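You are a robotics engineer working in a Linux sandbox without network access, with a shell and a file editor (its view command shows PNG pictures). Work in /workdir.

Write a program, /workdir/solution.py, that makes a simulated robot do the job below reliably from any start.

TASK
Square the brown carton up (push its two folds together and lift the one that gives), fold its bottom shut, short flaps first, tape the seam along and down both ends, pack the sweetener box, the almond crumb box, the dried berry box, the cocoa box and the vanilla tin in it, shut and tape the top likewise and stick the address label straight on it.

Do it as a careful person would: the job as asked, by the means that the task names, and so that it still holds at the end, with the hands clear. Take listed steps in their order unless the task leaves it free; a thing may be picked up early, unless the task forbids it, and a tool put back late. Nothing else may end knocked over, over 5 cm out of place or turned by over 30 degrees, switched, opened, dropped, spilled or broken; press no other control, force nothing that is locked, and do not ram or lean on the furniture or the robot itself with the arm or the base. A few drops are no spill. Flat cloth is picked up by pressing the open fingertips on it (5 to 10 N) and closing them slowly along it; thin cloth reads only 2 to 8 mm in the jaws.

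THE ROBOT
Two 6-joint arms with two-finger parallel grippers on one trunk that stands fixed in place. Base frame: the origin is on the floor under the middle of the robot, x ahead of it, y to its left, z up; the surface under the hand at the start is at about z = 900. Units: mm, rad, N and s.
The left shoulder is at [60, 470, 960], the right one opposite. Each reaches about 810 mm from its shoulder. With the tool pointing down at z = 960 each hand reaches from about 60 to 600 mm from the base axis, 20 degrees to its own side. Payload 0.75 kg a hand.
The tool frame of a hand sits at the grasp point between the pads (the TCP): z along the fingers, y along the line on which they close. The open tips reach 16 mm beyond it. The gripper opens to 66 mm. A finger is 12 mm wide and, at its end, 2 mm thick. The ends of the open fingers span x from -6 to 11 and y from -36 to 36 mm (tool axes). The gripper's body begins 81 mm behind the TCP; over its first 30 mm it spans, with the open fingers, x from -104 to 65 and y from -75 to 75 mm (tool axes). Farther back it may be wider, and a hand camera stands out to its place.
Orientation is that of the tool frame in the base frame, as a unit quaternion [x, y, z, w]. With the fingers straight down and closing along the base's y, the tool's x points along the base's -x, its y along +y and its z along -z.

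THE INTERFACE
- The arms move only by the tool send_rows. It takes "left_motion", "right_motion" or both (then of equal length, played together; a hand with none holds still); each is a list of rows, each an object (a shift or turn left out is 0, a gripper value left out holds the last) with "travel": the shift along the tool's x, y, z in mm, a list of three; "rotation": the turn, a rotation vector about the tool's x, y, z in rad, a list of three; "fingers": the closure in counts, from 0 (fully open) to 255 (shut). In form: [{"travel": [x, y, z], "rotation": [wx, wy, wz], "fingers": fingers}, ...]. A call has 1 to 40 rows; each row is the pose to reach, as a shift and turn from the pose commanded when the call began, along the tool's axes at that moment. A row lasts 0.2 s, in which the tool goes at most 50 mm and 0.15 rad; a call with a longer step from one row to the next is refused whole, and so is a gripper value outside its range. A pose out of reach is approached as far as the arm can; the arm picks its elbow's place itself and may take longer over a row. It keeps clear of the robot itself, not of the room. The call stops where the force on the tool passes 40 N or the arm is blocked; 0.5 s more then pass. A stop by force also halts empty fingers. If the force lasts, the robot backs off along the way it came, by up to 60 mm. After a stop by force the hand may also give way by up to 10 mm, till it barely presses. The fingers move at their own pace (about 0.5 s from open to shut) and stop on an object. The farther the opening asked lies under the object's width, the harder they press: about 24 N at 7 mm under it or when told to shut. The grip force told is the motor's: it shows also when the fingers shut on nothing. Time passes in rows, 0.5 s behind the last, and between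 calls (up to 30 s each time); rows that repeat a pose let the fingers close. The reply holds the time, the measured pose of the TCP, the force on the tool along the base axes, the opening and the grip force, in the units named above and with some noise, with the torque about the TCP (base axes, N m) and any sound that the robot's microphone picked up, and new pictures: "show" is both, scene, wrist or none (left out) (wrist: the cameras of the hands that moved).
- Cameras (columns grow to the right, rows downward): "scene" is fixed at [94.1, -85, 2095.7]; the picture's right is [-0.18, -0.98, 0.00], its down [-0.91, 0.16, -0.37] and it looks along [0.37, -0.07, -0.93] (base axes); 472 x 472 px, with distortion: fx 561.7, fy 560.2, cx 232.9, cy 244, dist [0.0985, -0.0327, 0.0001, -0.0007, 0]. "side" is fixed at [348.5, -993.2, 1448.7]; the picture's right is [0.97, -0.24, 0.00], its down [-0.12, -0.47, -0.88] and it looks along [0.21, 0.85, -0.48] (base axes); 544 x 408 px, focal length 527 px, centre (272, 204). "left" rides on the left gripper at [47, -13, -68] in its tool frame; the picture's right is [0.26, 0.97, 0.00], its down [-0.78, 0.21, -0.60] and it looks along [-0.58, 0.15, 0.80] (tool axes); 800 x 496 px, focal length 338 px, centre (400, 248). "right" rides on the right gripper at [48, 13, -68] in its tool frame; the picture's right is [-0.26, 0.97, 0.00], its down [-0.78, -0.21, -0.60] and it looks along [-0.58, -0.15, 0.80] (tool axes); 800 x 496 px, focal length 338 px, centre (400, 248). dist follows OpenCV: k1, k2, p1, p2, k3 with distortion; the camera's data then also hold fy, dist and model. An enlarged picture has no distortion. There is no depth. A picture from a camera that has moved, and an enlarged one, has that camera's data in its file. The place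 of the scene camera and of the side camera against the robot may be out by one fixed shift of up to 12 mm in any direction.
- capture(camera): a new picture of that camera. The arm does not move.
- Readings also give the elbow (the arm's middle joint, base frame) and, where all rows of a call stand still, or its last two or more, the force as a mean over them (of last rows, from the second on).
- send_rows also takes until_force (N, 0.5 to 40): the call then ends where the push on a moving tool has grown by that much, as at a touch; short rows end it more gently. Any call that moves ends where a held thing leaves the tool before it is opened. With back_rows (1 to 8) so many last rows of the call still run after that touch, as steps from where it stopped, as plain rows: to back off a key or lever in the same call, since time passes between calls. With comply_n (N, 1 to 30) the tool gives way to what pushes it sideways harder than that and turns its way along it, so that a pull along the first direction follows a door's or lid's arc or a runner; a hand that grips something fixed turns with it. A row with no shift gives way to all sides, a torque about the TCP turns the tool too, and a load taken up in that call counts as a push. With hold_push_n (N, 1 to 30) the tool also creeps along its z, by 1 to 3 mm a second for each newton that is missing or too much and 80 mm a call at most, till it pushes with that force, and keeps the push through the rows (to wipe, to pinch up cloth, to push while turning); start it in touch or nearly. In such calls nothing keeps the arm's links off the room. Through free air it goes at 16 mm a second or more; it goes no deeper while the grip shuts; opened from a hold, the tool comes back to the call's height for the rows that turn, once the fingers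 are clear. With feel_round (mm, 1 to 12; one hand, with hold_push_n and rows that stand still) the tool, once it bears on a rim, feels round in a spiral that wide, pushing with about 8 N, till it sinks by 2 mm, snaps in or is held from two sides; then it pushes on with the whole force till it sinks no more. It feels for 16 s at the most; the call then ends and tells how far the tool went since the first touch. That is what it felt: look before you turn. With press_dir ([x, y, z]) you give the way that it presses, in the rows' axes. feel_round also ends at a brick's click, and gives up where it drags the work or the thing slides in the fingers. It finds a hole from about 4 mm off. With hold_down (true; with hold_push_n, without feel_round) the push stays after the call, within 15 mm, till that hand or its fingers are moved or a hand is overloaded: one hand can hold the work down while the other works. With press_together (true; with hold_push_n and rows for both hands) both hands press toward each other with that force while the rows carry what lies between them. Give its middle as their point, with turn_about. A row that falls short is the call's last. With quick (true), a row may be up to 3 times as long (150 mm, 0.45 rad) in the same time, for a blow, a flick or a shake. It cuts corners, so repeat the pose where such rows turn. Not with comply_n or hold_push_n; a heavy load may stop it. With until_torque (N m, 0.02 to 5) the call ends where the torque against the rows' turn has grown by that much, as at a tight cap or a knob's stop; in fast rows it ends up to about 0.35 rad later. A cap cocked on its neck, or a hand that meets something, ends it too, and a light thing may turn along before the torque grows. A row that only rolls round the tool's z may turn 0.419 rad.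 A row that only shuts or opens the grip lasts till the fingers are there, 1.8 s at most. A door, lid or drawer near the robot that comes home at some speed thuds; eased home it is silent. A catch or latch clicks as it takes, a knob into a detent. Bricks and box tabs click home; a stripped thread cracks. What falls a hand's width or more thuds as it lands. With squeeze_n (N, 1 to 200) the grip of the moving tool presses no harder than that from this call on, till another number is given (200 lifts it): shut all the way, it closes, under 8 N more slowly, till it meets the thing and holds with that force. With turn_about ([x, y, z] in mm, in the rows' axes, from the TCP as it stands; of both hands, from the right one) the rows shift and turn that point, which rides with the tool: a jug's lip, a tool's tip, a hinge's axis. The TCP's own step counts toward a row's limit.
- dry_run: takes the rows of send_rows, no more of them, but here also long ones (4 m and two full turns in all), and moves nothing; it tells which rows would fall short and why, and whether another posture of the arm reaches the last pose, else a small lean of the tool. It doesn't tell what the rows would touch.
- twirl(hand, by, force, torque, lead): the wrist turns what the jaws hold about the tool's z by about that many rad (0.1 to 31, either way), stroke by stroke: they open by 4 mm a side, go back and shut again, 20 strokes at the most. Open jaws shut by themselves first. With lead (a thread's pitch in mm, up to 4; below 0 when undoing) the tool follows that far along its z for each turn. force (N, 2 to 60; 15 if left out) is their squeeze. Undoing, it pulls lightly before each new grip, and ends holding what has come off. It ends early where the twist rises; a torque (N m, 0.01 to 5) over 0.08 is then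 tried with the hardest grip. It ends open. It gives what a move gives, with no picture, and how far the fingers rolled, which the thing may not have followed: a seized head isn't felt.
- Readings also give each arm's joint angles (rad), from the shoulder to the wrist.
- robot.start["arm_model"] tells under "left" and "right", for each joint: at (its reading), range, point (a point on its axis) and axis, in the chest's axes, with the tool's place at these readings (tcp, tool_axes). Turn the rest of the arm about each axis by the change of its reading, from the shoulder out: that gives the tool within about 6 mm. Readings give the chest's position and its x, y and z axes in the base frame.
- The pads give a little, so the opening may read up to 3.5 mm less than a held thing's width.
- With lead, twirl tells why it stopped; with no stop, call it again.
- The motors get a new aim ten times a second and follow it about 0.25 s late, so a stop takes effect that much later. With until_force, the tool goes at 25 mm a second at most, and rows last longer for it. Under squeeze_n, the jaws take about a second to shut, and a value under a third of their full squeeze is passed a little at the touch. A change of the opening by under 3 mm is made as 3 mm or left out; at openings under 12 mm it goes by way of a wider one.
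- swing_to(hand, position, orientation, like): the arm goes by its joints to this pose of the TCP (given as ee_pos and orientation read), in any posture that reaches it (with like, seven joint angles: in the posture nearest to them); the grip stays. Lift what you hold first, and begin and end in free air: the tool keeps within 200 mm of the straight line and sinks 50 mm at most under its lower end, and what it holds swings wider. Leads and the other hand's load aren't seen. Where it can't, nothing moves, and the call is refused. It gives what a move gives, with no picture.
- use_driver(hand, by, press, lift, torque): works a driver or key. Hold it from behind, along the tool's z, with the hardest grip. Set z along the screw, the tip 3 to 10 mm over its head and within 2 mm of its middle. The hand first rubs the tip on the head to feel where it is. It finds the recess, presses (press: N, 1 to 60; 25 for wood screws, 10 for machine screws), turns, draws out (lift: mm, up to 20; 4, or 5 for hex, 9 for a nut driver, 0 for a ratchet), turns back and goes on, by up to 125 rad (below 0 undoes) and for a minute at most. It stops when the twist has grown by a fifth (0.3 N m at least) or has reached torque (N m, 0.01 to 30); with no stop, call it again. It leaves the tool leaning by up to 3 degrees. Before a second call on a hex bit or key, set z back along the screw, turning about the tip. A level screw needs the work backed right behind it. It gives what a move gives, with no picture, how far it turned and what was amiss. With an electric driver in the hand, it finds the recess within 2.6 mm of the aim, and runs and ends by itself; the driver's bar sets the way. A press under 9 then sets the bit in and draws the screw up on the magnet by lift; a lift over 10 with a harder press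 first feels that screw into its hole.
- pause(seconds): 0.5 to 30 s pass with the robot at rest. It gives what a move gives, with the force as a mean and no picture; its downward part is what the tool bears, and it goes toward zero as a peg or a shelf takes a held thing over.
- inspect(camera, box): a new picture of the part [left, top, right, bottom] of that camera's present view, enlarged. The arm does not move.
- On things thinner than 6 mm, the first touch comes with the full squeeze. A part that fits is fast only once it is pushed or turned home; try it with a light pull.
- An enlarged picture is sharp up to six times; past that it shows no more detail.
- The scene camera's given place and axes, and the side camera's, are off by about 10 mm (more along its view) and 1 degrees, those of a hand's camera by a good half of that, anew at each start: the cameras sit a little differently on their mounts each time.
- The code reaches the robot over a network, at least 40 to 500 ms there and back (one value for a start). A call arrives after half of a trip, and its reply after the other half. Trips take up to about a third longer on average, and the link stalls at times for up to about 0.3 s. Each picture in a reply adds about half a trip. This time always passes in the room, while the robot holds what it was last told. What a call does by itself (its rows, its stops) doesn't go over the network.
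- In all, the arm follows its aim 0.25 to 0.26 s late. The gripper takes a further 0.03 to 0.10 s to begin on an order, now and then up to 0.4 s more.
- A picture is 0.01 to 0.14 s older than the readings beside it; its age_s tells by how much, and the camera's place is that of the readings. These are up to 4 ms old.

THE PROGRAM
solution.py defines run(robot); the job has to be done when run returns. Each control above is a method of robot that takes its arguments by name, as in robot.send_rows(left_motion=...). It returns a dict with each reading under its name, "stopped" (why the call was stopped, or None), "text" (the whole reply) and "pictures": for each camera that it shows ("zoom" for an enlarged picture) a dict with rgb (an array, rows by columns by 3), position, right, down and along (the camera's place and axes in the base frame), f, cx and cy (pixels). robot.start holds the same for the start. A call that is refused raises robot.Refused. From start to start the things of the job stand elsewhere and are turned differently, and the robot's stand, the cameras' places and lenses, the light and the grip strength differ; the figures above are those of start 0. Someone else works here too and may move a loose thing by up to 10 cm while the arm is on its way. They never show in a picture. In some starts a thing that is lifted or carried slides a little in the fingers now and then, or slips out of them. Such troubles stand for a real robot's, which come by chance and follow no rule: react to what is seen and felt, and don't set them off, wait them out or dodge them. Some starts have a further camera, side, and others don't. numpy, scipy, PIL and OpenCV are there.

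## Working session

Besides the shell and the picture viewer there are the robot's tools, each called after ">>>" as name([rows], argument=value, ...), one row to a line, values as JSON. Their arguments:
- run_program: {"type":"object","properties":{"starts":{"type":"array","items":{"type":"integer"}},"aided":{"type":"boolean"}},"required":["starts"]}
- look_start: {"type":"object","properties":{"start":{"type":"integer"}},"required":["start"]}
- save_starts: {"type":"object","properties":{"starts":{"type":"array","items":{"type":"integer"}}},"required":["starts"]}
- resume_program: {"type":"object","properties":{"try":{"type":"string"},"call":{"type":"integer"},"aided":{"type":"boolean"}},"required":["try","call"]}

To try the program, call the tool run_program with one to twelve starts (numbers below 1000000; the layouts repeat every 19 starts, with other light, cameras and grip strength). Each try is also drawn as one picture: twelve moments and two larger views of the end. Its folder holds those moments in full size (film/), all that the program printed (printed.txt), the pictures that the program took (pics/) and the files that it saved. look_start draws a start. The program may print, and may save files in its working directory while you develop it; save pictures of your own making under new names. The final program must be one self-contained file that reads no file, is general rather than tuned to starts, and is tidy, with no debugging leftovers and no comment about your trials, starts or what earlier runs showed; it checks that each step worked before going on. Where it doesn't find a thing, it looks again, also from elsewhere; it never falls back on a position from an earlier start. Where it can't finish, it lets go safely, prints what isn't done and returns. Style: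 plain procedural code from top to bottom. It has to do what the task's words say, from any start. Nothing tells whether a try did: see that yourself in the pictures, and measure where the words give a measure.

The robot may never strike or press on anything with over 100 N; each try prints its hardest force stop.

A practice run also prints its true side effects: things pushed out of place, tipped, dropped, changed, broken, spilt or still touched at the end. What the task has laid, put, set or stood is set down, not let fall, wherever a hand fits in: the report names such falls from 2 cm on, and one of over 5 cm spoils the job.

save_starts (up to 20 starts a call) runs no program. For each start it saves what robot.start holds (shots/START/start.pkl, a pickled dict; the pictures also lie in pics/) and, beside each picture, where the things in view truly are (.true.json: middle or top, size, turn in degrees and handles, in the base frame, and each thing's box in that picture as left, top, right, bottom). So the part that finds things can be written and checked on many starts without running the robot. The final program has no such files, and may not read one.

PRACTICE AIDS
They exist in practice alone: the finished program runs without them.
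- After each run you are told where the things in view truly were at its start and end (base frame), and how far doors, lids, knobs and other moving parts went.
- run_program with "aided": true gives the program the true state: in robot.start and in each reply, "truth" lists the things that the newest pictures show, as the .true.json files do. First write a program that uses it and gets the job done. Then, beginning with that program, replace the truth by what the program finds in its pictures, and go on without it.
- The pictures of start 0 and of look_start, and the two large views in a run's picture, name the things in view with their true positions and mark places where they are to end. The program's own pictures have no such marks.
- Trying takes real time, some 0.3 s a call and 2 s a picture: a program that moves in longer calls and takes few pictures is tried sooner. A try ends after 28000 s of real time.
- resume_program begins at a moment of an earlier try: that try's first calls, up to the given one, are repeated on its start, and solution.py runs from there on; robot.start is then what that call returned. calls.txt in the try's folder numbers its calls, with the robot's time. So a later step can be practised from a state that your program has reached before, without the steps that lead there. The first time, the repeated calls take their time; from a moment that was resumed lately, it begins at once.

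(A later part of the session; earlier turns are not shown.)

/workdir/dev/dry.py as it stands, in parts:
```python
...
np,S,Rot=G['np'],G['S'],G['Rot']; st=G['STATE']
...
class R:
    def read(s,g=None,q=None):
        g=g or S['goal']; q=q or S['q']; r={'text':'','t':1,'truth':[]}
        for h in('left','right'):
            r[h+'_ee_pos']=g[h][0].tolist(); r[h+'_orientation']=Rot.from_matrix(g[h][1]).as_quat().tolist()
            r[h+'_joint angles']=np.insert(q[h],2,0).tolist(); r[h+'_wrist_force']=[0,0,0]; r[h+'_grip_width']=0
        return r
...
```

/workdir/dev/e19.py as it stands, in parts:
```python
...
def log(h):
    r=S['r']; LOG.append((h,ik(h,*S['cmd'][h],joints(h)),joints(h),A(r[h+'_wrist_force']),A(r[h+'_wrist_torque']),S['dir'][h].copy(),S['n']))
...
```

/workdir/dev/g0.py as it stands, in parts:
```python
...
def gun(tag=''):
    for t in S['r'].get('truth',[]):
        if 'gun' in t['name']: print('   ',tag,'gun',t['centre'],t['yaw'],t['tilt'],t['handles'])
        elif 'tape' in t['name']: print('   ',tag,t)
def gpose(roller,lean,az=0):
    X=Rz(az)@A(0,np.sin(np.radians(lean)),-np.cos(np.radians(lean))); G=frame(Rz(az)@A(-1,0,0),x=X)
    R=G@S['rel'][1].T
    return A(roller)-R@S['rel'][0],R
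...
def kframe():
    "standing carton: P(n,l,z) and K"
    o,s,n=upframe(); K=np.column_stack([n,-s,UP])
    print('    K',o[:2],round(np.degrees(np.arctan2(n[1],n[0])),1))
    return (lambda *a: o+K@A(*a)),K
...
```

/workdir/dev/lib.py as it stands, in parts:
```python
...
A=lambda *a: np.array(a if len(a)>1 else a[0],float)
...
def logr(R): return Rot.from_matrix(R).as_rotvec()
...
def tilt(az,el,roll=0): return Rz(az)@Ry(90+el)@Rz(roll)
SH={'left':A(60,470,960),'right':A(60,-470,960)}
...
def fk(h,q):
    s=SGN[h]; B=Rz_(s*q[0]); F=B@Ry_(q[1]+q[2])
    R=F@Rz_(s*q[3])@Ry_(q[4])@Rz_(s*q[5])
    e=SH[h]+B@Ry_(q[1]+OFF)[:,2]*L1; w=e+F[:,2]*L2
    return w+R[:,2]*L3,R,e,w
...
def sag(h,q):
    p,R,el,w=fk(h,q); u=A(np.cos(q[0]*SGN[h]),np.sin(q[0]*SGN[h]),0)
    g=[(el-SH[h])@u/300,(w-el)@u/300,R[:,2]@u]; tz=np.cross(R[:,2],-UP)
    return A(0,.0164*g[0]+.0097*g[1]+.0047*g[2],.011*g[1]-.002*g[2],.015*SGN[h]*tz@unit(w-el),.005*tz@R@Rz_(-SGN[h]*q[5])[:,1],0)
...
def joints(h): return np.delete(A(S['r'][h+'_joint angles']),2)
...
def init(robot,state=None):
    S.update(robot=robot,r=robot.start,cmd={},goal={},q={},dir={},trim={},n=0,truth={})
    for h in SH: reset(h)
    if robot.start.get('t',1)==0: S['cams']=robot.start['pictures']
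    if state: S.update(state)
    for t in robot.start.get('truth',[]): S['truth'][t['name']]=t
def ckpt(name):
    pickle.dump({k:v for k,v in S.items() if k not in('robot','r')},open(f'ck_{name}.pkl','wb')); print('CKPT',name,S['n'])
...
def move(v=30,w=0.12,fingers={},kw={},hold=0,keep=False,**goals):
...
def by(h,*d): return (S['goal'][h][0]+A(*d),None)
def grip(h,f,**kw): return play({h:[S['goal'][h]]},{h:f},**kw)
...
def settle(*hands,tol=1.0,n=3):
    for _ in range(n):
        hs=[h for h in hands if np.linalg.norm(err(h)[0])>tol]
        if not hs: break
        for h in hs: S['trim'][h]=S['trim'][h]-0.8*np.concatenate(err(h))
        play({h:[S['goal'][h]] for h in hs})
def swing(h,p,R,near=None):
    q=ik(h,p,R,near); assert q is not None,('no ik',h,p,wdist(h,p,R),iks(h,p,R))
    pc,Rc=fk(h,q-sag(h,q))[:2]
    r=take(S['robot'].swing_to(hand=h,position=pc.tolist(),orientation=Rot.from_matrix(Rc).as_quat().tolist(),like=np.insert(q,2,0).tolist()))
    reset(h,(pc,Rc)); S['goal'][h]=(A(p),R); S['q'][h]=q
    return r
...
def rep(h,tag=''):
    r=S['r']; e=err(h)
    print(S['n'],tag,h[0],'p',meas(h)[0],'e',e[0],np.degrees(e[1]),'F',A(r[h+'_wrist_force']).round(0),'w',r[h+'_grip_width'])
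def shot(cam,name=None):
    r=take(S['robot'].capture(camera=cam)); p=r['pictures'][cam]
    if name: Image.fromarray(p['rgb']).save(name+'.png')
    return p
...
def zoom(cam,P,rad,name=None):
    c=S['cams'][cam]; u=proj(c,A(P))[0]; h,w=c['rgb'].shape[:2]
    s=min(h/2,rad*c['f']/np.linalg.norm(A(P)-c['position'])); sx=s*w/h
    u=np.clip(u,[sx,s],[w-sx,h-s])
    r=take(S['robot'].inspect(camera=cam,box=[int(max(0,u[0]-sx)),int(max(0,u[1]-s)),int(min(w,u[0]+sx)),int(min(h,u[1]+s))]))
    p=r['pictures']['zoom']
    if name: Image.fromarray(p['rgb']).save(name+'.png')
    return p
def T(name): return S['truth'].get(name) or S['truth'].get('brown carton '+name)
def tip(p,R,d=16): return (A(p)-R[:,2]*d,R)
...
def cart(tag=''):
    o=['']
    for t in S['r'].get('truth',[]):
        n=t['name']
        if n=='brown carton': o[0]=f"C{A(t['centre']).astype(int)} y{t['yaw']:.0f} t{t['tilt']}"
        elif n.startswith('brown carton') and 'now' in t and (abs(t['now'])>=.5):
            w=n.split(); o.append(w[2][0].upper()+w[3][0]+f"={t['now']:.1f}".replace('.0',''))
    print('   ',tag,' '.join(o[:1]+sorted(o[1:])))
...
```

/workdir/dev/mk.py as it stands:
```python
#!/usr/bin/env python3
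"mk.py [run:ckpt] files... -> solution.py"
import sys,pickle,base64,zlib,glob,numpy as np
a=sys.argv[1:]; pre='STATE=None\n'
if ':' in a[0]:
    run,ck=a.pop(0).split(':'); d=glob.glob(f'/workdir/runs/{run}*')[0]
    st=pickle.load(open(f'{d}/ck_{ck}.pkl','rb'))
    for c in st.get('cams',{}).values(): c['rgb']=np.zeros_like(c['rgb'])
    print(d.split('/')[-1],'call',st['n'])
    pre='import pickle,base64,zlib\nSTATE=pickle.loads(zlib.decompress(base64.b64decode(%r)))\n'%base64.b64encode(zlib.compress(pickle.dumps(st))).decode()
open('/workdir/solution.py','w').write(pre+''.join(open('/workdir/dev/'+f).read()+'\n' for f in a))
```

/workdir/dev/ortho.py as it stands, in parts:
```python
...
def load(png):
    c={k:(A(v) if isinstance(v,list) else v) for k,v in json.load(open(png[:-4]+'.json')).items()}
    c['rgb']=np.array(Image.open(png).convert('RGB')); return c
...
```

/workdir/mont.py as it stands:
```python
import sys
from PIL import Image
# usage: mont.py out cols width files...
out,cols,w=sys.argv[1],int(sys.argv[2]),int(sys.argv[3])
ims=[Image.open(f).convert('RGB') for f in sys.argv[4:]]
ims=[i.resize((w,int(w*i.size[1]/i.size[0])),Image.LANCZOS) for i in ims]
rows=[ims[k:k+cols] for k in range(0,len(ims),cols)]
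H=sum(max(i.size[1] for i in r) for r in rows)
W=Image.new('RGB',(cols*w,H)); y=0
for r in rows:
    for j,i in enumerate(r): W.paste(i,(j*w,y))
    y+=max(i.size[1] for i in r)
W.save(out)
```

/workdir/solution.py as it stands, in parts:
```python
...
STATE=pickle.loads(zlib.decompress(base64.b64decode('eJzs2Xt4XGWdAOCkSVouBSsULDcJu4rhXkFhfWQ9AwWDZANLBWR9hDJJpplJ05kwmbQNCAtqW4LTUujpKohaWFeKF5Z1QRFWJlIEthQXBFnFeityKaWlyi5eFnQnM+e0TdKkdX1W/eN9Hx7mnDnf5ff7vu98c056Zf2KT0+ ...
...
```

View /workdir/pics/m.png

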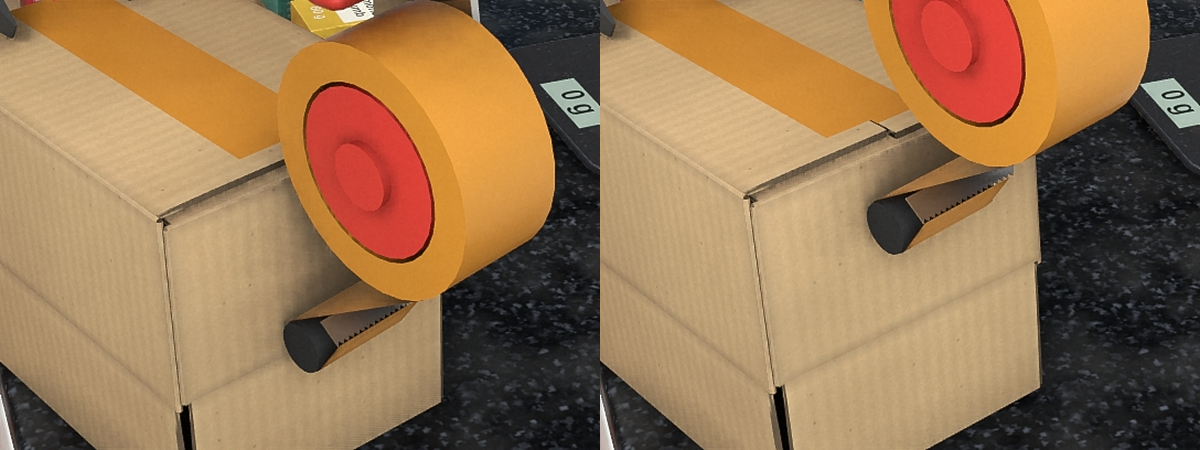

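```bash
cd /workdir/dev; cat > fit_k.py <<'E'
exec(open('/workdir/dev/lib.py').read())
np.set_printoptions(precision=2)
def jac(h,q):
    p,R=fk(h,q)[:2]; J=np.zeros((6,6))
    for i in range(6):
        d=np.zeros(6); d[i]=1e-5; p2,R2=fk(h,q+d)[:2]; J[:,i]=np.r_[(p2-p)/1000,logr(R2@R.T)]/1e-5
    return J
L=pickle.load(open('/workdir/runs/047_start16/log.pkl','rb'))
for h in SH:
    X=[];Y=[]
    for hh,qc,qm,F,M,d,n in L:
        if hh!=h: continue
        tau=jac(h,qm).T@np.r_[F,M]; X.append(qm-qc); Y.append(tau); print(h[0],n,(1000*(qm-qc-sag(h,qm))).round(0),tau)
    X=A(X);Y=A(Y)
    for j in range(6): k=np.polyfit(X[:,j],Y[:,j],1); print(j,k,np.std(np.polyval(k,X[:,j])-Y[:,j]).round(2))
E
python3 fit_k.py; ls ../runs/02[3-9]*/*.png | head -40
```

```text
l 214 [ -2.   4. -20.  -8.  -5.   6.] [-0.12 -2.81 -4.32 -0.   -2.69 -0.08]
l 215 [ -0.  -7. -23.  -8. -10.   3.] [-0.89 -5.31 -5.66 -0.18 -2.94 -0.18]
l 216 [ -0. -17. -28. -10. -12.   3.] [-1.38 -6.37 -6.27 -0.32 -3.09 -0.25]
l 217 [ -0. -28. -30. -11. -22.   0.] [-0.2  -8.76 -7.63 -0.13 -3.34 -0.32]
l 218 [  1. -39. -38.  -8. -27.  -1.] [  0.19 -11.14  -8.76  -0.11  -3.61  -0.39]
l 222 [  1. -41. -34.  -5. -27.  -6.] [ -0.12 -10.65  -8.29  -0.25  -3.33  -0.48]
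l 223 [  1. -41. -34.  -5. -27.  -6.] [ -0.28 -11.67  -8.89  -0.22  -3.53  -0.45]
l 224 [  1. -41. -34.  -5. -27.  -6.] [  0.32 -10.89  -8.19  -0.15  -3.17  -0.44]
l 225 [  1. -41. -32.  -5. -29.  -6.] [  0.14 -11.21  -8.46  -0.16  -3.32  -0.44]
l 226 [  3. -41. -32.  -5. -29.  -6.] [ -0.62 -11.05  -8.29  -0.3   -3.25  -0.45]
l 227 [  3. -43. -32.  -5. -29.  -8.] [ -0.43 -11.41  -8.56  -0.28  -3.39  -0.47]
0 [ 5.55 -0.31] 0.48
1 [180.92  -8.21] 0.31
2 [263.97  -1.9 ] 0.45
3 [-10.99  -0.28] 0.08
4 [24.6 -2.8] 0.14
5 [27.51 -0.3 ] 0.04
r 206 [ 7. 11. -9. -7.  0. 18.] [-0.35 -0.05 -2.35  0.63 -1.53  0.27]
r 207 [ -6.   6.   1.   7.   4. -13.] [-0.7  -0.11 -1.11 -0.06 -0.56 -0.06]
r 208 [ -6.  -3. -15.  18.  -2.   8.] [-0.72 -2.24 -4.19  0.93 -1.78  0.41]
r 209 [ -6.   1.  15.   4.   5. -16.] [ 0.17  3.17  5.5  -0.97  2.62 -0.15]
r 210 [-8.  5.  3. 11. 10. 10.] [-0.51  3.11  5.02  0.28  3.29  0.19]
r 211 [ 1.  6.  3. -4. 10.  6.] [ 0.75  3.47  5.11 -0.    3.09  0.19]
r 222 [-9. 17. -3. -7. 10. -2.] [-0.93  1.38 -0.87 -0.39 -1.16 -0.07]
r 223 [-14.  19.  -5. -13.   8.  -9.] [-1.67  1.14 -1.64 -0.98 -1.49 -0.28]
r 224 [-20.  19.  -5. -17.   6. -12.] [-2.2   0.71 -1.68 -1.36 -1.37 -0.36]
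r 225 [-30.  21.  -5. -16.   8. -23.] [-2.    1.29 -0.73 -1.42 -0.98 -0.46]
r 226 [-30.  19.  -4. -22.   9. -22.] [-2.54  0.95 -1.79 -1.8  -1.55 -0.56]
r 227 [-33.  17.  -4. -27.   8. -24.] [-2.73  0.55 -1.26 -1.99 -0.95 -0.62]
r 229 [-28.   1.  17. -23.   6. -23.] [-2.27  2.84  5.29 -1.82  2.38 -0.59]
r 230 [-28.   2.  15. -21.   7. -24.] [-2.09  2.51  5.07 -1.73  2.42 -0.59]
r 231 [-26.   0.  11. -19.   9. -22.] [-1.99  2.55  5.11 -1.66  2.48 -0.52]
r 232 [-24.   2.  13. -18.   9. -22.] [-1.98  3.27  5.41 -1.61  2.45 -0.51]
r 233 [-23.   1.  15. -18.   8. -20.] [-1.94  3.    5.55 -1.53  2.71 -0.47]
r 234 [-23.   2.  14. -17.   8. -21.] [-1.71  3.07  5.29 -1.41  2.54 -0.45]
0 [74.3  -0.14] 0.38
1 [-53.22   2.7 ] 1.46
2 [334.88  -2.27] 1.55
3 [67.36 -0.13] 0.49
4 [242.01  -1.8 ] 1.82
5 [23.27  0.02] 0.11
../runs/023_start16/film.png
../runs/024_start16/film.png
../runs/024_start16/s1.png
../runs/025_start16/film.png
../runs/025_start16/w0.png
../runs/025_start16/w1.png
../runs/025_start16/w2.png
../runs/026_start16/film.png
../runs/026_start16/s28.png
../runs/026_start16/s45.png
../runs/026_start16/t28.png
../runs/026_start16/t45.png
../runs/027_start16/film.png
../runs/027_start16/s0.png
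../runs/027_start16/s1.png
../runs/027_start16/s2.png
../runs/027_start16/s3.png
../runs/028_start16/film.png
../runs/028_start16/s0.png
../runs/028_start16/s1.png
../runs/029_start16/film.png
../runs/029_start16/s0.png
../runs/029_start16/s1.png
../runs/029_start16/s2.png
```

```bash
cd /workdir; python3 mont.py pics/m.png 3 600 runs/025_start16/w0.png runs/025_start16/w1.png runs/025_start16/w2.png runs/027_start16/s0.png runs/028_start16/s0.png runs/047_start16/film/11*.png
```

```text
(no output)
```

View /workdir/pics/m.png

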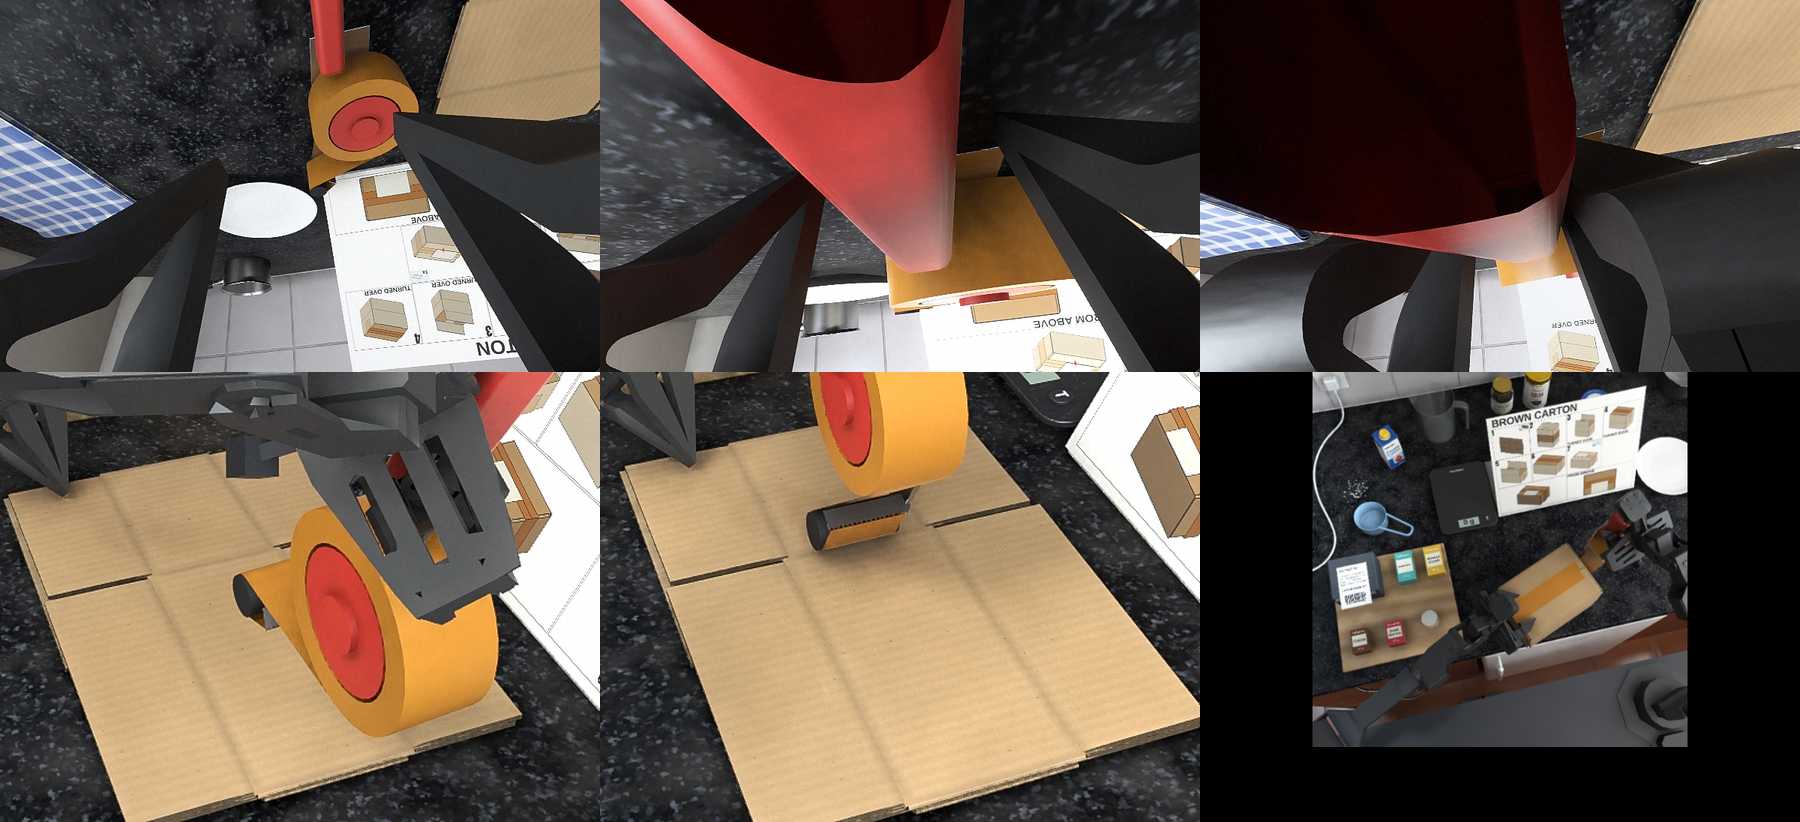

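```bash
cd /workdir/dev; cat > e20.py <<'E'
def run(robot):
    init(robot,STATE)
    P,K=kframe(); H=1070; psi=21
    move(right=gpose(P(0,-135,H-35),40,psi),v=15); settle('right'); gun()
    for l in (-115,-108,-101,-94,-87,-80):
        r=move(right=gpose(P(0,l,H-35),40,psi),v=4,keep=True); rep('right',l); cart()
        if r.get('heard'): break
    zoom('side',P(0,-100,H-30),100,'s0')
    for z in (-25,-15,-5):
        move(right=gpose(P(0,l,H+z),40,psi),v=4,keep=True); rep('right',z)
    cart(); zoom('side',P(0,-100,H-30),100,'s1')
    move(right=gpose(P(0,-150,H+10),40,psi),v=15)
    move(left=by('left',0,0,80)); move(left=(P(0,300,H+60),None)); shot('left','s2')
E
./mk.py 047:wall lib.py g0.py g1.py e20.py; sed -i "s/r\[h+'_grip_width'\]=0/r[h+'_grip_width']=0; r[h+'_wrist_torque']=[0,0,0]/" dry.py; python3 dry.py | tail -5
```

```text
047_start16 call 221
dry ok 13 calls
```

>>> resume_program(try="047_start16", call=221, aided=true)

```text
start 16: the program ran to its end; ended at 688 s after 19 calls; force stops 0; side effects: parcel gun is still touched; picture: runs/048_start16/film.png
truly, at the start (base frame, mm): brown carton middle [475.0, -195.0, 902.0], turned -90.0 degrees; sweetener box middle [560.0, 120.0, 932.0], turned -90.0 degrees; brown carton inside top [432.0, -195.0, 976.0], turned -90.0 degrees; almond crumb box middle [560.0, 40.0, 932.0], turned -90.0 degrees; dried berry box middle [385.0, 175.0, 931.0], turned -90.0 degrees; cocoa box middle [385.0, 265.0, 931.0], turned -90.0 degrees; vanilla tin middle [400.0, 80.0, 934.0], turned -90.0 degrees; address label middle [521.0, 250.0, 989.0], turned -90.0 degrees; brown carton left bottom flap middle [393.0, -162.0, 908.0], turned to 0.0 degrees (shut 90.0, open 0.0);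 brown carton front bottom flap middle [389.0, -195.0, 902.0], turned to 0.0 degrees (shut 90.0, open 0.0); brown carton left wall middle [475.0, -162.0, 908.0], turned to 2.0 degrees (shut 90.0, open 0.0); brown carton back bottom flap middle [389.0, -340.0, 911.0], turned to 0.0 degrees (shut 90.0, open 0.0); brown carton left top flap middle [556.0, -162.0, 908.0], turned to 0.0 degrees (shut 90.0, open 0.0); brown carton right bottom flap middle [393.0, -373.0, 904.0], turned to -0.0 degrees (shut 90.0, open 0.0); brown carton front top flap middle [560.0, -195.0, 902.0], turned to 0.0 degrees (shut 90.0, open 0.0); brown carton back wall middle [475.0, -340.0, 911.0], turned to 178.0 degrees (shut 90.0, open 0.0)
truly, at the end (base frame, mm): brown carton middle [302.0, -256.0, 1021.0], turned -71.0 degrees; sweetener box middle [560.0, 120.0, 932.0], turned -90.0 degrees; brown carton inside top [372.0, -232.0, 1064.0], turned -71.0 degrees; almond crumb box middle [560.0, 40.0, 932.0], turned -90.0 degrees; dried berry box middle [385.0, 175.0, 931.0], turned -90.0 degrees; cocoa box middle [385.0, 265.0, 931.0], turned -90.0 degrees; vanilla tin middle [400.0, 80.0, 934.0], turned -90.0 degrees; address label middle [521.0, 250.0, 989.0], turned -90.0 degrees; red tape gun middle [479.0, -497.0, 1158.0], turned 106.0 degrees; brown carton left wall middle [338.0, -133.0, 1021.0], turned to 88.2 degrees (shut 90.0, open 0.0); brown carton left bottom flap middle [349.0, -168.0, 1065.0], turned to 90.9 degrees (shut 90.0, open 0.0); brown carton left top flap middle [339.0, -133.0, 940.0], turned to 0.7 degrees (shut 90.0, open 0.0); brown carton right wall middle [407.0, -335.0, 1021.0], turned to 88.2 degrees (shut 90.0, open 0.0); brown carton right bottom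 flap middle [396.0, -300.0, 1066.0], turned to 90.0 degrees (shut 90.0, open 0.0); brown carton front bottom flap middle [337.0, -244.0, 1070.0], turned to 90.0 degrees (shut 90.0, open 0.0); brown carton back bottom flap middle [409.0, -224.0, 1069.0], turned to 90.3 degrees (shut 90.0, open 0.0)
truly, parts that move: brown carton left bottom flap turns from 90 (shut) to 0 (open) degrees: 0 at the start, 0 to 91 on the way, 90.9 at the end; brown carton front bottom flap turns from 90 (shut) to 0 (open) degrees: 0 at the start, 0 to 90.4 on the way, 90 at the end; brown carton left wall turns from 90 (shut) to 0 (open) degrees: 2 at the start, 2 to 88.2 on the way, 88.2 at the end; brown carton back bottom flap turns from 90 (shut) to 0 (open) degrees: 0 at the start, 0 to 90.3 on the way, 90.3 at the end; brown carton left top flap turns from 90 (shut) to 0 (open) degrees: 0 at the start, -0.8 to 0.7 on the way, 0.7 at the end; brown carton right bottom flap turns from 90 (shut) to 0 (open) degrees: -0 at the start, -0 to 90.1 on the way, 90 at the end; brown carton front top flap turns from 90 (shut) to 0 (open) degrees: 0 at the start, 0 to 0 on the way, 0 at the end; brown carton back wall turns from 90 (shut) to 0 (open) degrees: 178 at the start, 91.8 to 178 on the way, 91.8 at the end
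    K [ 377.  -235.5] 19.3
     gun [473.0, -479.0, 1116.0] 107.0 95 [[485.0, -523.0, 1199.0]]
226 -115 r p [ 477.3 -484.2 1162.5] e [ 1.3 -5.  -2.6] [-0.1 -0.1 -0.8] F [ 9. -8. -0.] w 21.7
     C[ 307 -260 1021] y-69 t90 Bb=90.3 Bw=91.8 Fb=90.2 Lb=90.9 Lt=-0.8 Lw=88.2 Rb=90
227 -108 r p [ 476.6 -480.6 1162.3] e [ 2.9 -8.  -2.8] [-0.4 -0.4 -0.9] F [10. -8. -0.] w 21.7
     C[ 306 -258 1023] y-69 t90 Bb=90.3 Bw=91.8 Fb=90.2 Lb=90.9 Lt=-0.8 Lw=88.2 Rb=90
228 -101 r p [ 473.4 -477.2 1162.1] e [  2.  -11.2  -3. ] [-0.7 -0.6 -1.5] F [10. -8. -1.] w 21.7
     C[ 305 -256 1024] y-69 t90 Bb=90.3 Bw=91.8 Fb=90.2 Lb=90.9 Lt=-0.8 Lw=88.2 Rb=90
229 -94 r p [ 471.7 -473.3 1162.7] e [  2.7 -13.9  -2.4] [-0.9 -0.7 -1.6] F [  9. -10.  -1.] w 21.7
     C[ 303 -253 1026] y-69 t90 Bb=90.3 Bw=91.8 Fb=90.1 Lb=90.9 Lt=-0.8 Lw=88.2 Rb=90
230 -87 r p [ 470.4 -469.1 1163. ] e [  3.7 -16.3  -2.1] [-1.2 -0.9 -2.1] F [ 10. -12.   0.] w 21.8
     C[ 302 -250 1028] y-69 t90 Bb=90.3 Bw=91.8 Fb=90.1 Lb=90.9 Lt=-0.8 Lw=88.2 Rb=90
231 -80 r p [ 468.2 -464.  1163.2] e [  3.8 -17.8  -1.9] [-1.4 -1.1 -2.2] F [ 10. -11.  -0.] w 22.1
     C[ 301 -248 1029] y-69 t90 Bb=90.3 Bw=91.8 Fb=90.1 Lb=90.9 Lt=-0.8 Lw=88.2 Rb=90
233 -25 r p [ 466.  -459.7 1173. ] e [  1.6 -13.5  -2.1] [-1.2 -0.9 -1.4] F [ -3.  -4. -10.] w 22.3
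234 -15 r p [ 465.9 -458.3 1183.8] e [  1.5 -12.1  -1.3] [-1.  -1.2 -1.1] F [ -4.  -3. -10.] w 22.3
235 -5 r p [ 466.7 -457.5 1193. ] e [  2.3 -11.3  -2.1] [-1.  -0.6 -1.2] F [ -7.  -1. -11.] w 22.3
     C[ 295 -243 1029] y-71 t89 Bb=90.3 Bw=91.8 Fb=90.1 Lb=90.9 Lt=0.7 Lw=88.2 Rb=90
```

```bash
cd /workdir; python3 mont.py pics/m.png 3 600 runs/048_start16/s0.png runs/048_start16/s1.png runs/048_start16/s2.png
```

```text
(no output)
```

View /workdir/pics/m.png

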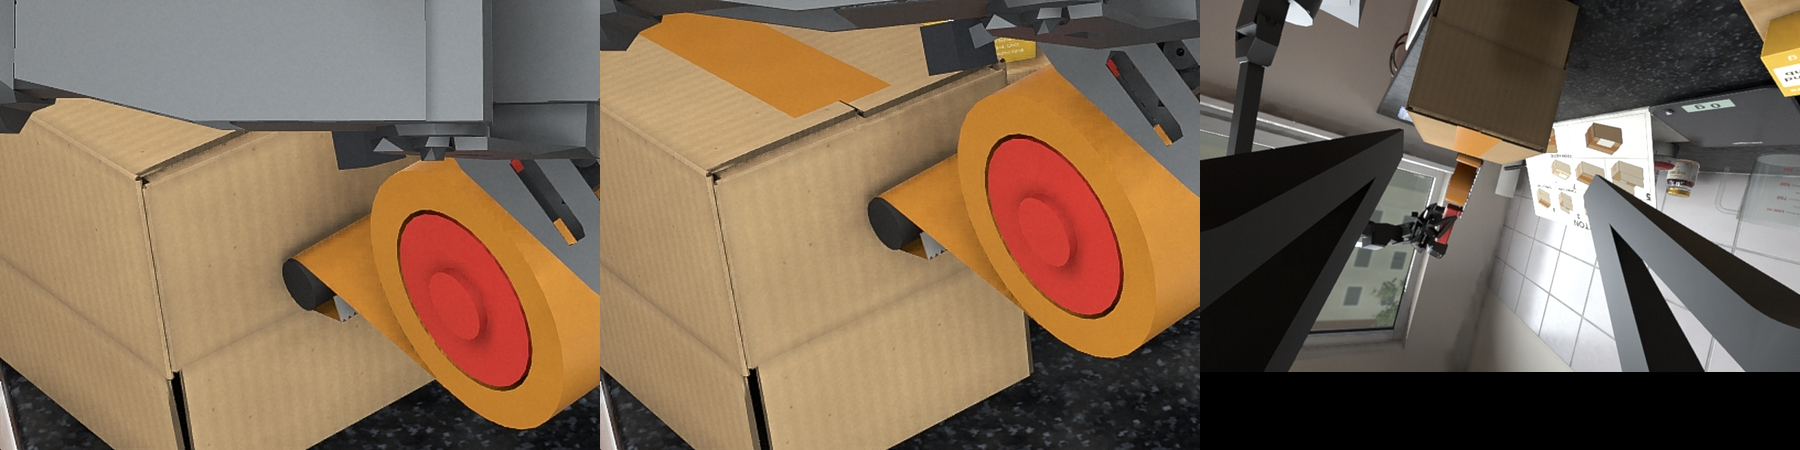

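```bash
cd /workdir/dev; cat > e21.py <<'E'
def jac(h,q):
    p,R=fk(h,q)[:2]; J=np.zeros((6,6))
    for i in range(6):
        d=np.zeros(6); d[i]=1e-5; p2,R2=fk(h,q+d)[:2]; J[:,i]=np.r_[(p2-p)/1000,logr(R2@R.T)]/1e-5
    return J
def tau(h): r=S['r']; print('      tau',h[0],jac(h,joints(h)).T@np.r_[r[h+'_wrist_force'],r[h+'_wrist_torque']])
def run(robot):
    init(robot,STATE)
    P,K=kframe(); H=1070; psi=21
    move(left=by('left',0,0,70)); RL=K@tilt(-90,25,0)
    move(left=[tip(P(0,140,H+20),RL),tip(P(0,125,H-25),RL)],v=15); settle('left'); move(left=tip(P(0,107,H-25),RL),v=5); rep('left')
    move(right=gpose(P(0,-135,H-25),25,psi),v=15); settle('right'); gun(); ckpt('back')
    for l in (-110,-100,-90,-80,-70,-60,-50):
        r=move(right=gpose(P(0,l,H-25),25,psi),left=by('left',K@A(0,-2,0)),v=4,keep=True); rep('right',l); tau('right'); cart()
        if r.get('heard'): break
    rep('left'); gun(); zoom('side',P(0,-100,H-30),100,'s0')
    for z in (-15,-5):
        move(right=gpose(P(0,l,H+z),25,psi),v=4,keep=True); rep('right',z)
    cart(); zoom('side',P(0,-100,H-30),100,'s1')
E
./mk.py 047:wall lib.py g0.py g1.py e21.py; python3 dry.py | tail -5
```

```text
047_start16 call 221
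dry ok 13 calls
```

>>> resume_program(try="047_start16", call=221, aided=true)

```text
start 16: the program ran to its end; ended at 682 s after 14 calls; force stops 0; side effects: parcel left is still touched; parcel gun is still touched; picture: runs/049_start16/film.png
truly, at the start (base frame, mm): brown carton middle [475.0, -195.0, 902.0], turned -90.0 degrees; sweetener box middle [560.0, 120.0, 932.0], turned -90.0 degrees; brown carton inside top [432.0, -195.0, 976.0], turned -90.0 degrees; almond crumb box middle [560.0, 40.0, 932.0], turned -90.0 degrees; dried berry box middle [385.0, 175.0, 931.0], turned -90.0 degrees; cocoa box middle [385.0, 265.0, 931.0], turned -90.0 degrees; vanilla tin middle [400.0, 80.0, 934.0], turned -90.0 degrees; address label middle [521.0, 250.0, 989.0], turned -90.0 degrees; brown carton left bottom flap middle [393.0, -162.0, 908.0], turned to 0.0 degrees (shut 90.0, open 0.0); brown carton front bottom flap middle [389.0, -195.0, 902.0], turned to 0.0 degrees (shut 90.0, open 0.0); brown carton left wall middle [475.0, -162.0, 908.0], turned to 2.0 degrees (shut 90.0, open 0.0); brown carton back bottom flap middle [389.0, -340.0, 911.0], turned to 0.0 degrees (shut 90.0, open 0.0); brown carton left top flap middle [556.0, -162.0, 908.0], turned to 0.0 degrees (shut 90.0, open 0.0); brown carton right bottom flap middle [393.0, -373.0, 904.0], turned to -0.0 degrees (shut 90.0, open 0.0); brown carton front top flap middle [560.0, -195.0, 902.0], turned to 0.0 degrees (shut 90.0, open 0.0); brown carton back wall middle [475.0, -340.0, 911.0], turned to 178.0 degrees (shut 90.0, open 0.0)
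truly, at the end (base frame, mm): brown carton middle [309.0, -271.0, 1022.0], turned -67.0 degrees; sweetener box middle [560.0, 120.0, 932.0], turned -90.0 degrees; brown carton inside top [378.0, -242.0, 1064.0], turned -67.0 degrees; almond crumb box middle [560.0, 40.0, 932.0], turned -90.0 degrees; dried berry box middle [385.0, 175.0, 931.0], turned -90.0 degrees; cocoa box middle [385.0, 265.0, 931.0], turned -90.0 degrees; vanilla tin middle [400.0, 80.0, 934.0], turned -90.0 degrees; address label middle [521.0, 250.0, 989.0], turned -90.0 degrees; brown carton left wall middle [337.0, -145.0, 1021.0], turned to 88.2 degrees (shut 90.0, open 0.0); brown carton left bottom flap middle [350.0, -180.0, 1065.0], turned to 90.9 degrees (shut 90.0, open 0.0); red tape gun middle [456.0, -442.0, 1171.0], turned 100.0 degrees; brown carton left top flap middle [337.0, -145.0, 940.0], turned to -0.8 degrees (shut 90.0, open 0.0); brown carton front bottom flap middle [343.0, -256.0, 1070.0], turned to 90.1 degrees (shut 90.0, open 0.0); brown carton back bottom flap middle [414.0, -231.0, 1070.0], turned to 90.2 degrees (shut 90.0, open 0.0); brown carton back wall middle [448.0, -217.0, 1022.0], turned to 91.8 degrees (shut 90.0, open 0.0); brown carton back top flap middle [448.0, -217.0, 937.0], turned to -0.2 degrees (shut 90.0, open 0.0)
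truly, parts that move: brown carton left bottom flap turns from 90 (shut) to 0 (open) degrees: 0 at the start, 0 to 90.9 on the way, 90.9 at the end; brown carton front bottom flap turns from 90 (shut) to 0 (open) degrees: 0 at the start, 0 to 90.2 on the way, 90.1 at the end; brown carton left wall turns from 90 (shut) to 0 (open) degrees: 2 at the start, 2 to 88.2 on the way, 88.2 at the end; brown carton back bottom flap turns from 90 (shut) to 0 (open) degrees: 0 at the start, 0 to 90.3 on the way, 90.2 at the end; brown carton left top flap turns from 90 (shut) to 0 (open) degrees: 0 at the start, -0.8 to 0 on the way, -0.8 at the end; brown carton right bottom flap turns from 90 (shut) to 0 (open) degrees: -0 at the start, -0 to 90 on the way, 90 at the end; brown carton front top flap turns from 90 (shut) to 0 (open) degrees: 0 at the start, 0 to 1.4 on the way, 1.4 at the end; brown carton back wall turns from 90 (shut) to 0 (open) degrees: 178 at the start, 91.8 to 178 on the way, 91.8 at the end
    K [ 377.  -235.5] 19.3
227  l p [ 339.1 -120.3 1053.3] e [2.2 0.5 1.5] [-0.4 -0.   0.3] F [-6.  9. -0.] w 65.9
     gun [463.0, -458.0, 1154.0] 106.0 93 [[467.0, -481.0, 1246.0]]
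CKPT back 229
230 -110 r p [ 463.4 -449.6 1208.3] e [  2.9 -11.2  -0.7] [-0.8 -0.  -0.8] F [ 9. -8.  2.] w 21.7
      tau r [-3.3  1.8 -1.6 -1.2 -2.4 -0.5]
     C[ 308 -268 1022] y-67 t90 Bb=90.3 Bw=91.8 Fb=90.2 Ft=1.4 Lb=90.9 Lt=-0.8 Lw=88.2
  SOUND heard rip
231 -100 r p [ 461.9 -444.7 1207.5] e [  4.7 -15.8  -1.5] [-1.3 -0.5 -1.5] F [11. -8.  1.] w 22.0
      tau r [-3.5  2.1 -1.7 -1.5 -2.7 -0.6]
     C[ 309 -270 1023] y-67 t90 Bb=90.2 Bw=91.8 Fb=90.2 Ft=1.4 Lb=90.9 Lt=-0.8 Lw=88.2
231  l p [ 340.  -123.2 1053.2] e [1.8 1.4 1.4] [-0.2  0.1  0.3] F [-8. 15. -2.] w 65.9
     gun [457.0, -444.0, 1152.0] 102.0 94 [[458.0, -460.0, 1245.0]]
233 -15 r p [ 460.6 -442.8 1217.6] e [  3.4 -13.9  -1.4] [-1.4 -0.2 -1.2] F [ -6.  -4. -12.] w 22.3
  SOUND heard rip
234 -5 r p [ 460.  -442.8 1227.7] e [  2.8 -13.9  -1.3] [-1.5 -0.2 -1.2] F [ -7.  -4. -12.] w 22.3
     C[ 309 -271 1022] y-67 t90 Bb=90.2 Bw=91.8 Fb=90.1 Lb=90.9 Lt=-0.8 Lw=88.2
```

```bash
cd /workdir; python3 mont.py pics/m.png 2 600 runs/049_start16/s0.png runs/049_start16/s1.png
```

```text
(no output)
```

View /workdir/pics/m.png

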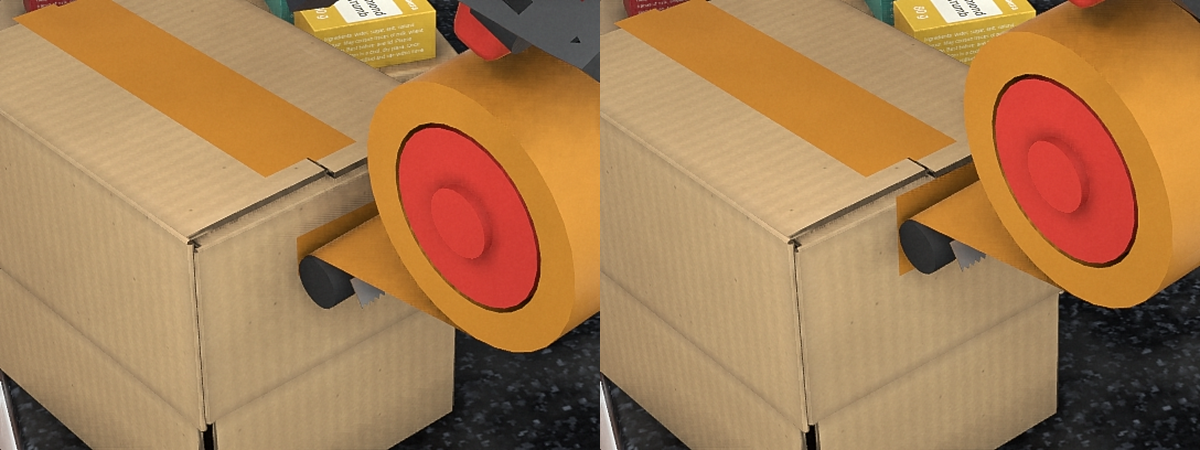

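```bash
cd /workdir
cd dev; cat > e22.py <<'E'
def lab(tag=''):
    for t in S['r'].get('truth',[]):
        if t['name']=='address label': print('   ',tag,'label',{k:v for k,v in t.items() if k not in('name','box')})
def run(robot):
    init(robot,STATE)
    P,K=kframe(); H=1070; psi=21
    move(left=by('left',0,0,100),right=gpose(P(0,-220,H-20),0,psi))
    L=A(T('address label')['centre']); R=tilt(0,25,90); e=L+A(-57+15,0,0)
    swing('left',*tip(e+A(-60,0,50),R)); grip('left',150); settle('left'); shot('left','s0')
    move(left=tip(e+A(-30,0,14),R),v=10); settle('left');move(left=tip(e,R),v=6); settle('left'); shot('left','s1'); ckpt('at')
    grip('left',255); rep('left'); lab(); zoom('side',e,90,'s2')
    move(left=by('left',-50,0,5),v=5); rep('left'); lab(); zoom('side',e,110,'s3')
    move(left=by('left',-50,0,60),v=10); rep('left'); lab(); zoom('side',e+A(-50,0,40),130,'s4'); shot('left','s5'); ckpt('got')
E
./mk.py 047:wall lib.py g0.py g1.py e22.py; python3 dry.py | tail -5
```

```text
047_start16 call 221
dry ok 8 calls
```

>>> resume_program(try="047_start16", call=221, aided=true)

```text
start 16: the program ran to its end; ended at 690 s after 20 calls; force stops 0; side effects: parcel label is still touched; parcel gun is still touched; picture: runs/050_start16/film.png
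truly, at the start (base frame, mm): brown carton middle [475.0, -195.0, 902.0], turned -90.0 degrees; sweetener box middle [560.0, 120.0, 932.0], turned -90.0 degrees; brown carton inside top [432.0, -195.0, 976.0], turned -90.0 degrees; almond crumb box middle [560.0, 40.0, 932.0], turned -90.0 degrees; dried berry box middle [385.0, 175.0, 931.0], turned -90.0 degrees; cocoa box middle [385.0, 265.0, 931.0], turned -90.0 degrees; vanilla tin middle [400.0, 80.0, 934.0], turned -90.0 degrees; address label middle [521.0, 250.0, 989.0], turned -90.0 degrees; brown carton left bottom flap middle [393.0, -162.0, 908.0], turned to 0.0 degrees (shut 90.0, open 0.0); brown carton front bottom flap middle [389.0, -195.0, 902.0], turned to 0.0 degrees (shut 90.0, open 0.0); brown carton left wall middle [475.0, -162.0, 908.0], turned to 2.0 degrees (shut 90.0, open 0.0); brown carton back bottom flap middle [389.0, -340.0, 911.0], turned to 0.0 degrees (shut 90.0, open 0.0); brown carton left top flap middle [556.0, -162.0, 908.0], turned to 0.0 degrees (shut 90.0, open 0.0); brown carton right bottom flap middle [393.0, -373.0, 904.0], turned to -0.0 degrees (shut 90.0, open 0.0); brown carton front top flap middle [560.0, -195.0, 902.0], turned to 0.0 degrees (shut 90.0, open 0.0); brown carton back wall middle [475.0, -340.0, 911.0], turned to 178.0 degrees (shut 90.0, open 0.0)
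truly, at the end (base frame, mm): brown carton middle [307.0, -260.0, 1021.0], turned -69.0 degrees; sweetener box middle [560.0, 120.0, 932.0], turned -90.0 degrees; brown carton inside top [376.0, -233.0, 1064.0], turned -69.0 degrees; almond crumb box middle [560.0, 40.0, 932.0], turned -90.0 degrees; dried berry box middle [385.0, 175.0, 931.0], turned -90.0 degrees; cocoa box middle [385.0, 265.0, 931.0], turned -90.0 degrees; vanilla tin middle [400.0, 80.0, 934.0], turned -90.0 degrees; address label middle [413.0, 253.0, 1030.0], turned -88.0 degrees; red tape gun middle [471.0, -487.0, 1190.0], turned 12.0 degrees; pastry board middle [470.0, 165.0, 907.0], turned -90.0 degrees; label feeder middle [547.0, 250.0, 951.0], turned -90.0 degrees; brown carton right bottom flap middle [403.0, -300.0, 1066.0], turned to 90.0 degrees (shut 90.0, open 0.0); brown carton right wall middle [415.0, -335.0, 1021.0], turned to 88.2 degrees (shut 90.0, open 0.0); brown carton back bottom flap middle [413.0, -224.0, 1069.0], turned to 90.3 degrees (shut 90.0, open 0.0); brown carton front bottom flap middle [341.0, -247.0, 1069.0], turned to 90.2 degrees (shut 90.0, open 0.0); brown carton right top flap middle [415.0, -335.0, 940.0], turned to 0.7 degrees (shut 90.0, open 0.0)
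truly, parts that move: brown carton left bottom flap turns from 90 (shut) to 0 (open) degrees: 0 at the start, 0 to 90.9 on the way, 90.9 at the end; brown carton front bottom flap turns from 90 (shut) to 0 (open) degrees: 0 at the start, 0 to 90.2 on the way, 90.2 at the end; brown carton left wall turns from 90 (shut) to 0 (open) degrees: 2 at the start, 2 to 88.2 on the way, 88.2 at the end; brown carton back bottom flap turns from 90 (shut) to 0 (open) degrees: 0 at the start, 0 to 90.3 on the way, 90.3 at the end; brown carton left top flap turns from 90 (shut) to 0 (open) degrees: 0 at the start, -0.8 to 0 on the way, -0.8 at the end; brown carton right bottom flap turns from 90 (shut) to 0 (open) degrees: -0 at the start, -0 to 90 on the way, 90 at the end; brown carton front top flap turns from 90 (shut) to 0 (open) degrees: 0 at the start, 0 to 0 on the way, 0 at the end; brown carton back wall turns from 90 (shut) to 0 (open) degrees: 178 at the start, 91.8 to 178 on the way, 91.8 at the end
    K [ 377.  -235.5] 19.3
CKPT at 234
235  l p [ 466.2  248.  1003. ] e [ 1.7 -2.   7.2] [ 0.2 -1.3 -0.5] F [0. 1. 5.] w 0.7
     label {'centre': [522.0, 250.0, 998.0], 'size': [76.0, 114.0, 0.0], 'yaw': -90.0, 'tilt': 0, 'foot_top_z': [989.0, 1007.0]}
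237  l p [ 413.8  248.9 1000.2] e [-0.7 -1.1 -0.6] [ 0.3  0.1 -0.1] F [ 6. -5. -2.] w 0.1
     label {'centre': [470.0, 252.0, 992.0], 'size': [76.0, 114.0, 0.0], 'yaw': -88.0, 'tilt': 9, 'foot_top_z': [981.0, 1002.0]}
239  l p [ 365.6  249.8 1061. ] e [ 1.1 -0.2  0.2] [0.5 0.1 0. ] F [ 1.  1. -6.] w 0.1
     label {'centre': [413.0, 253.0, 1030.0], 'size': [76.0, 114.0, 0.0], 'yaw': -88.0, 'tilt': 39, 'foot_top_z': [994.0, 1065.0]}
CKPT got 241
```

```bash
cd /workdir; python3 mont.py pics/m.png 3 600 runs/050_start16/s[0-5].png
```

```text
(no output)
```

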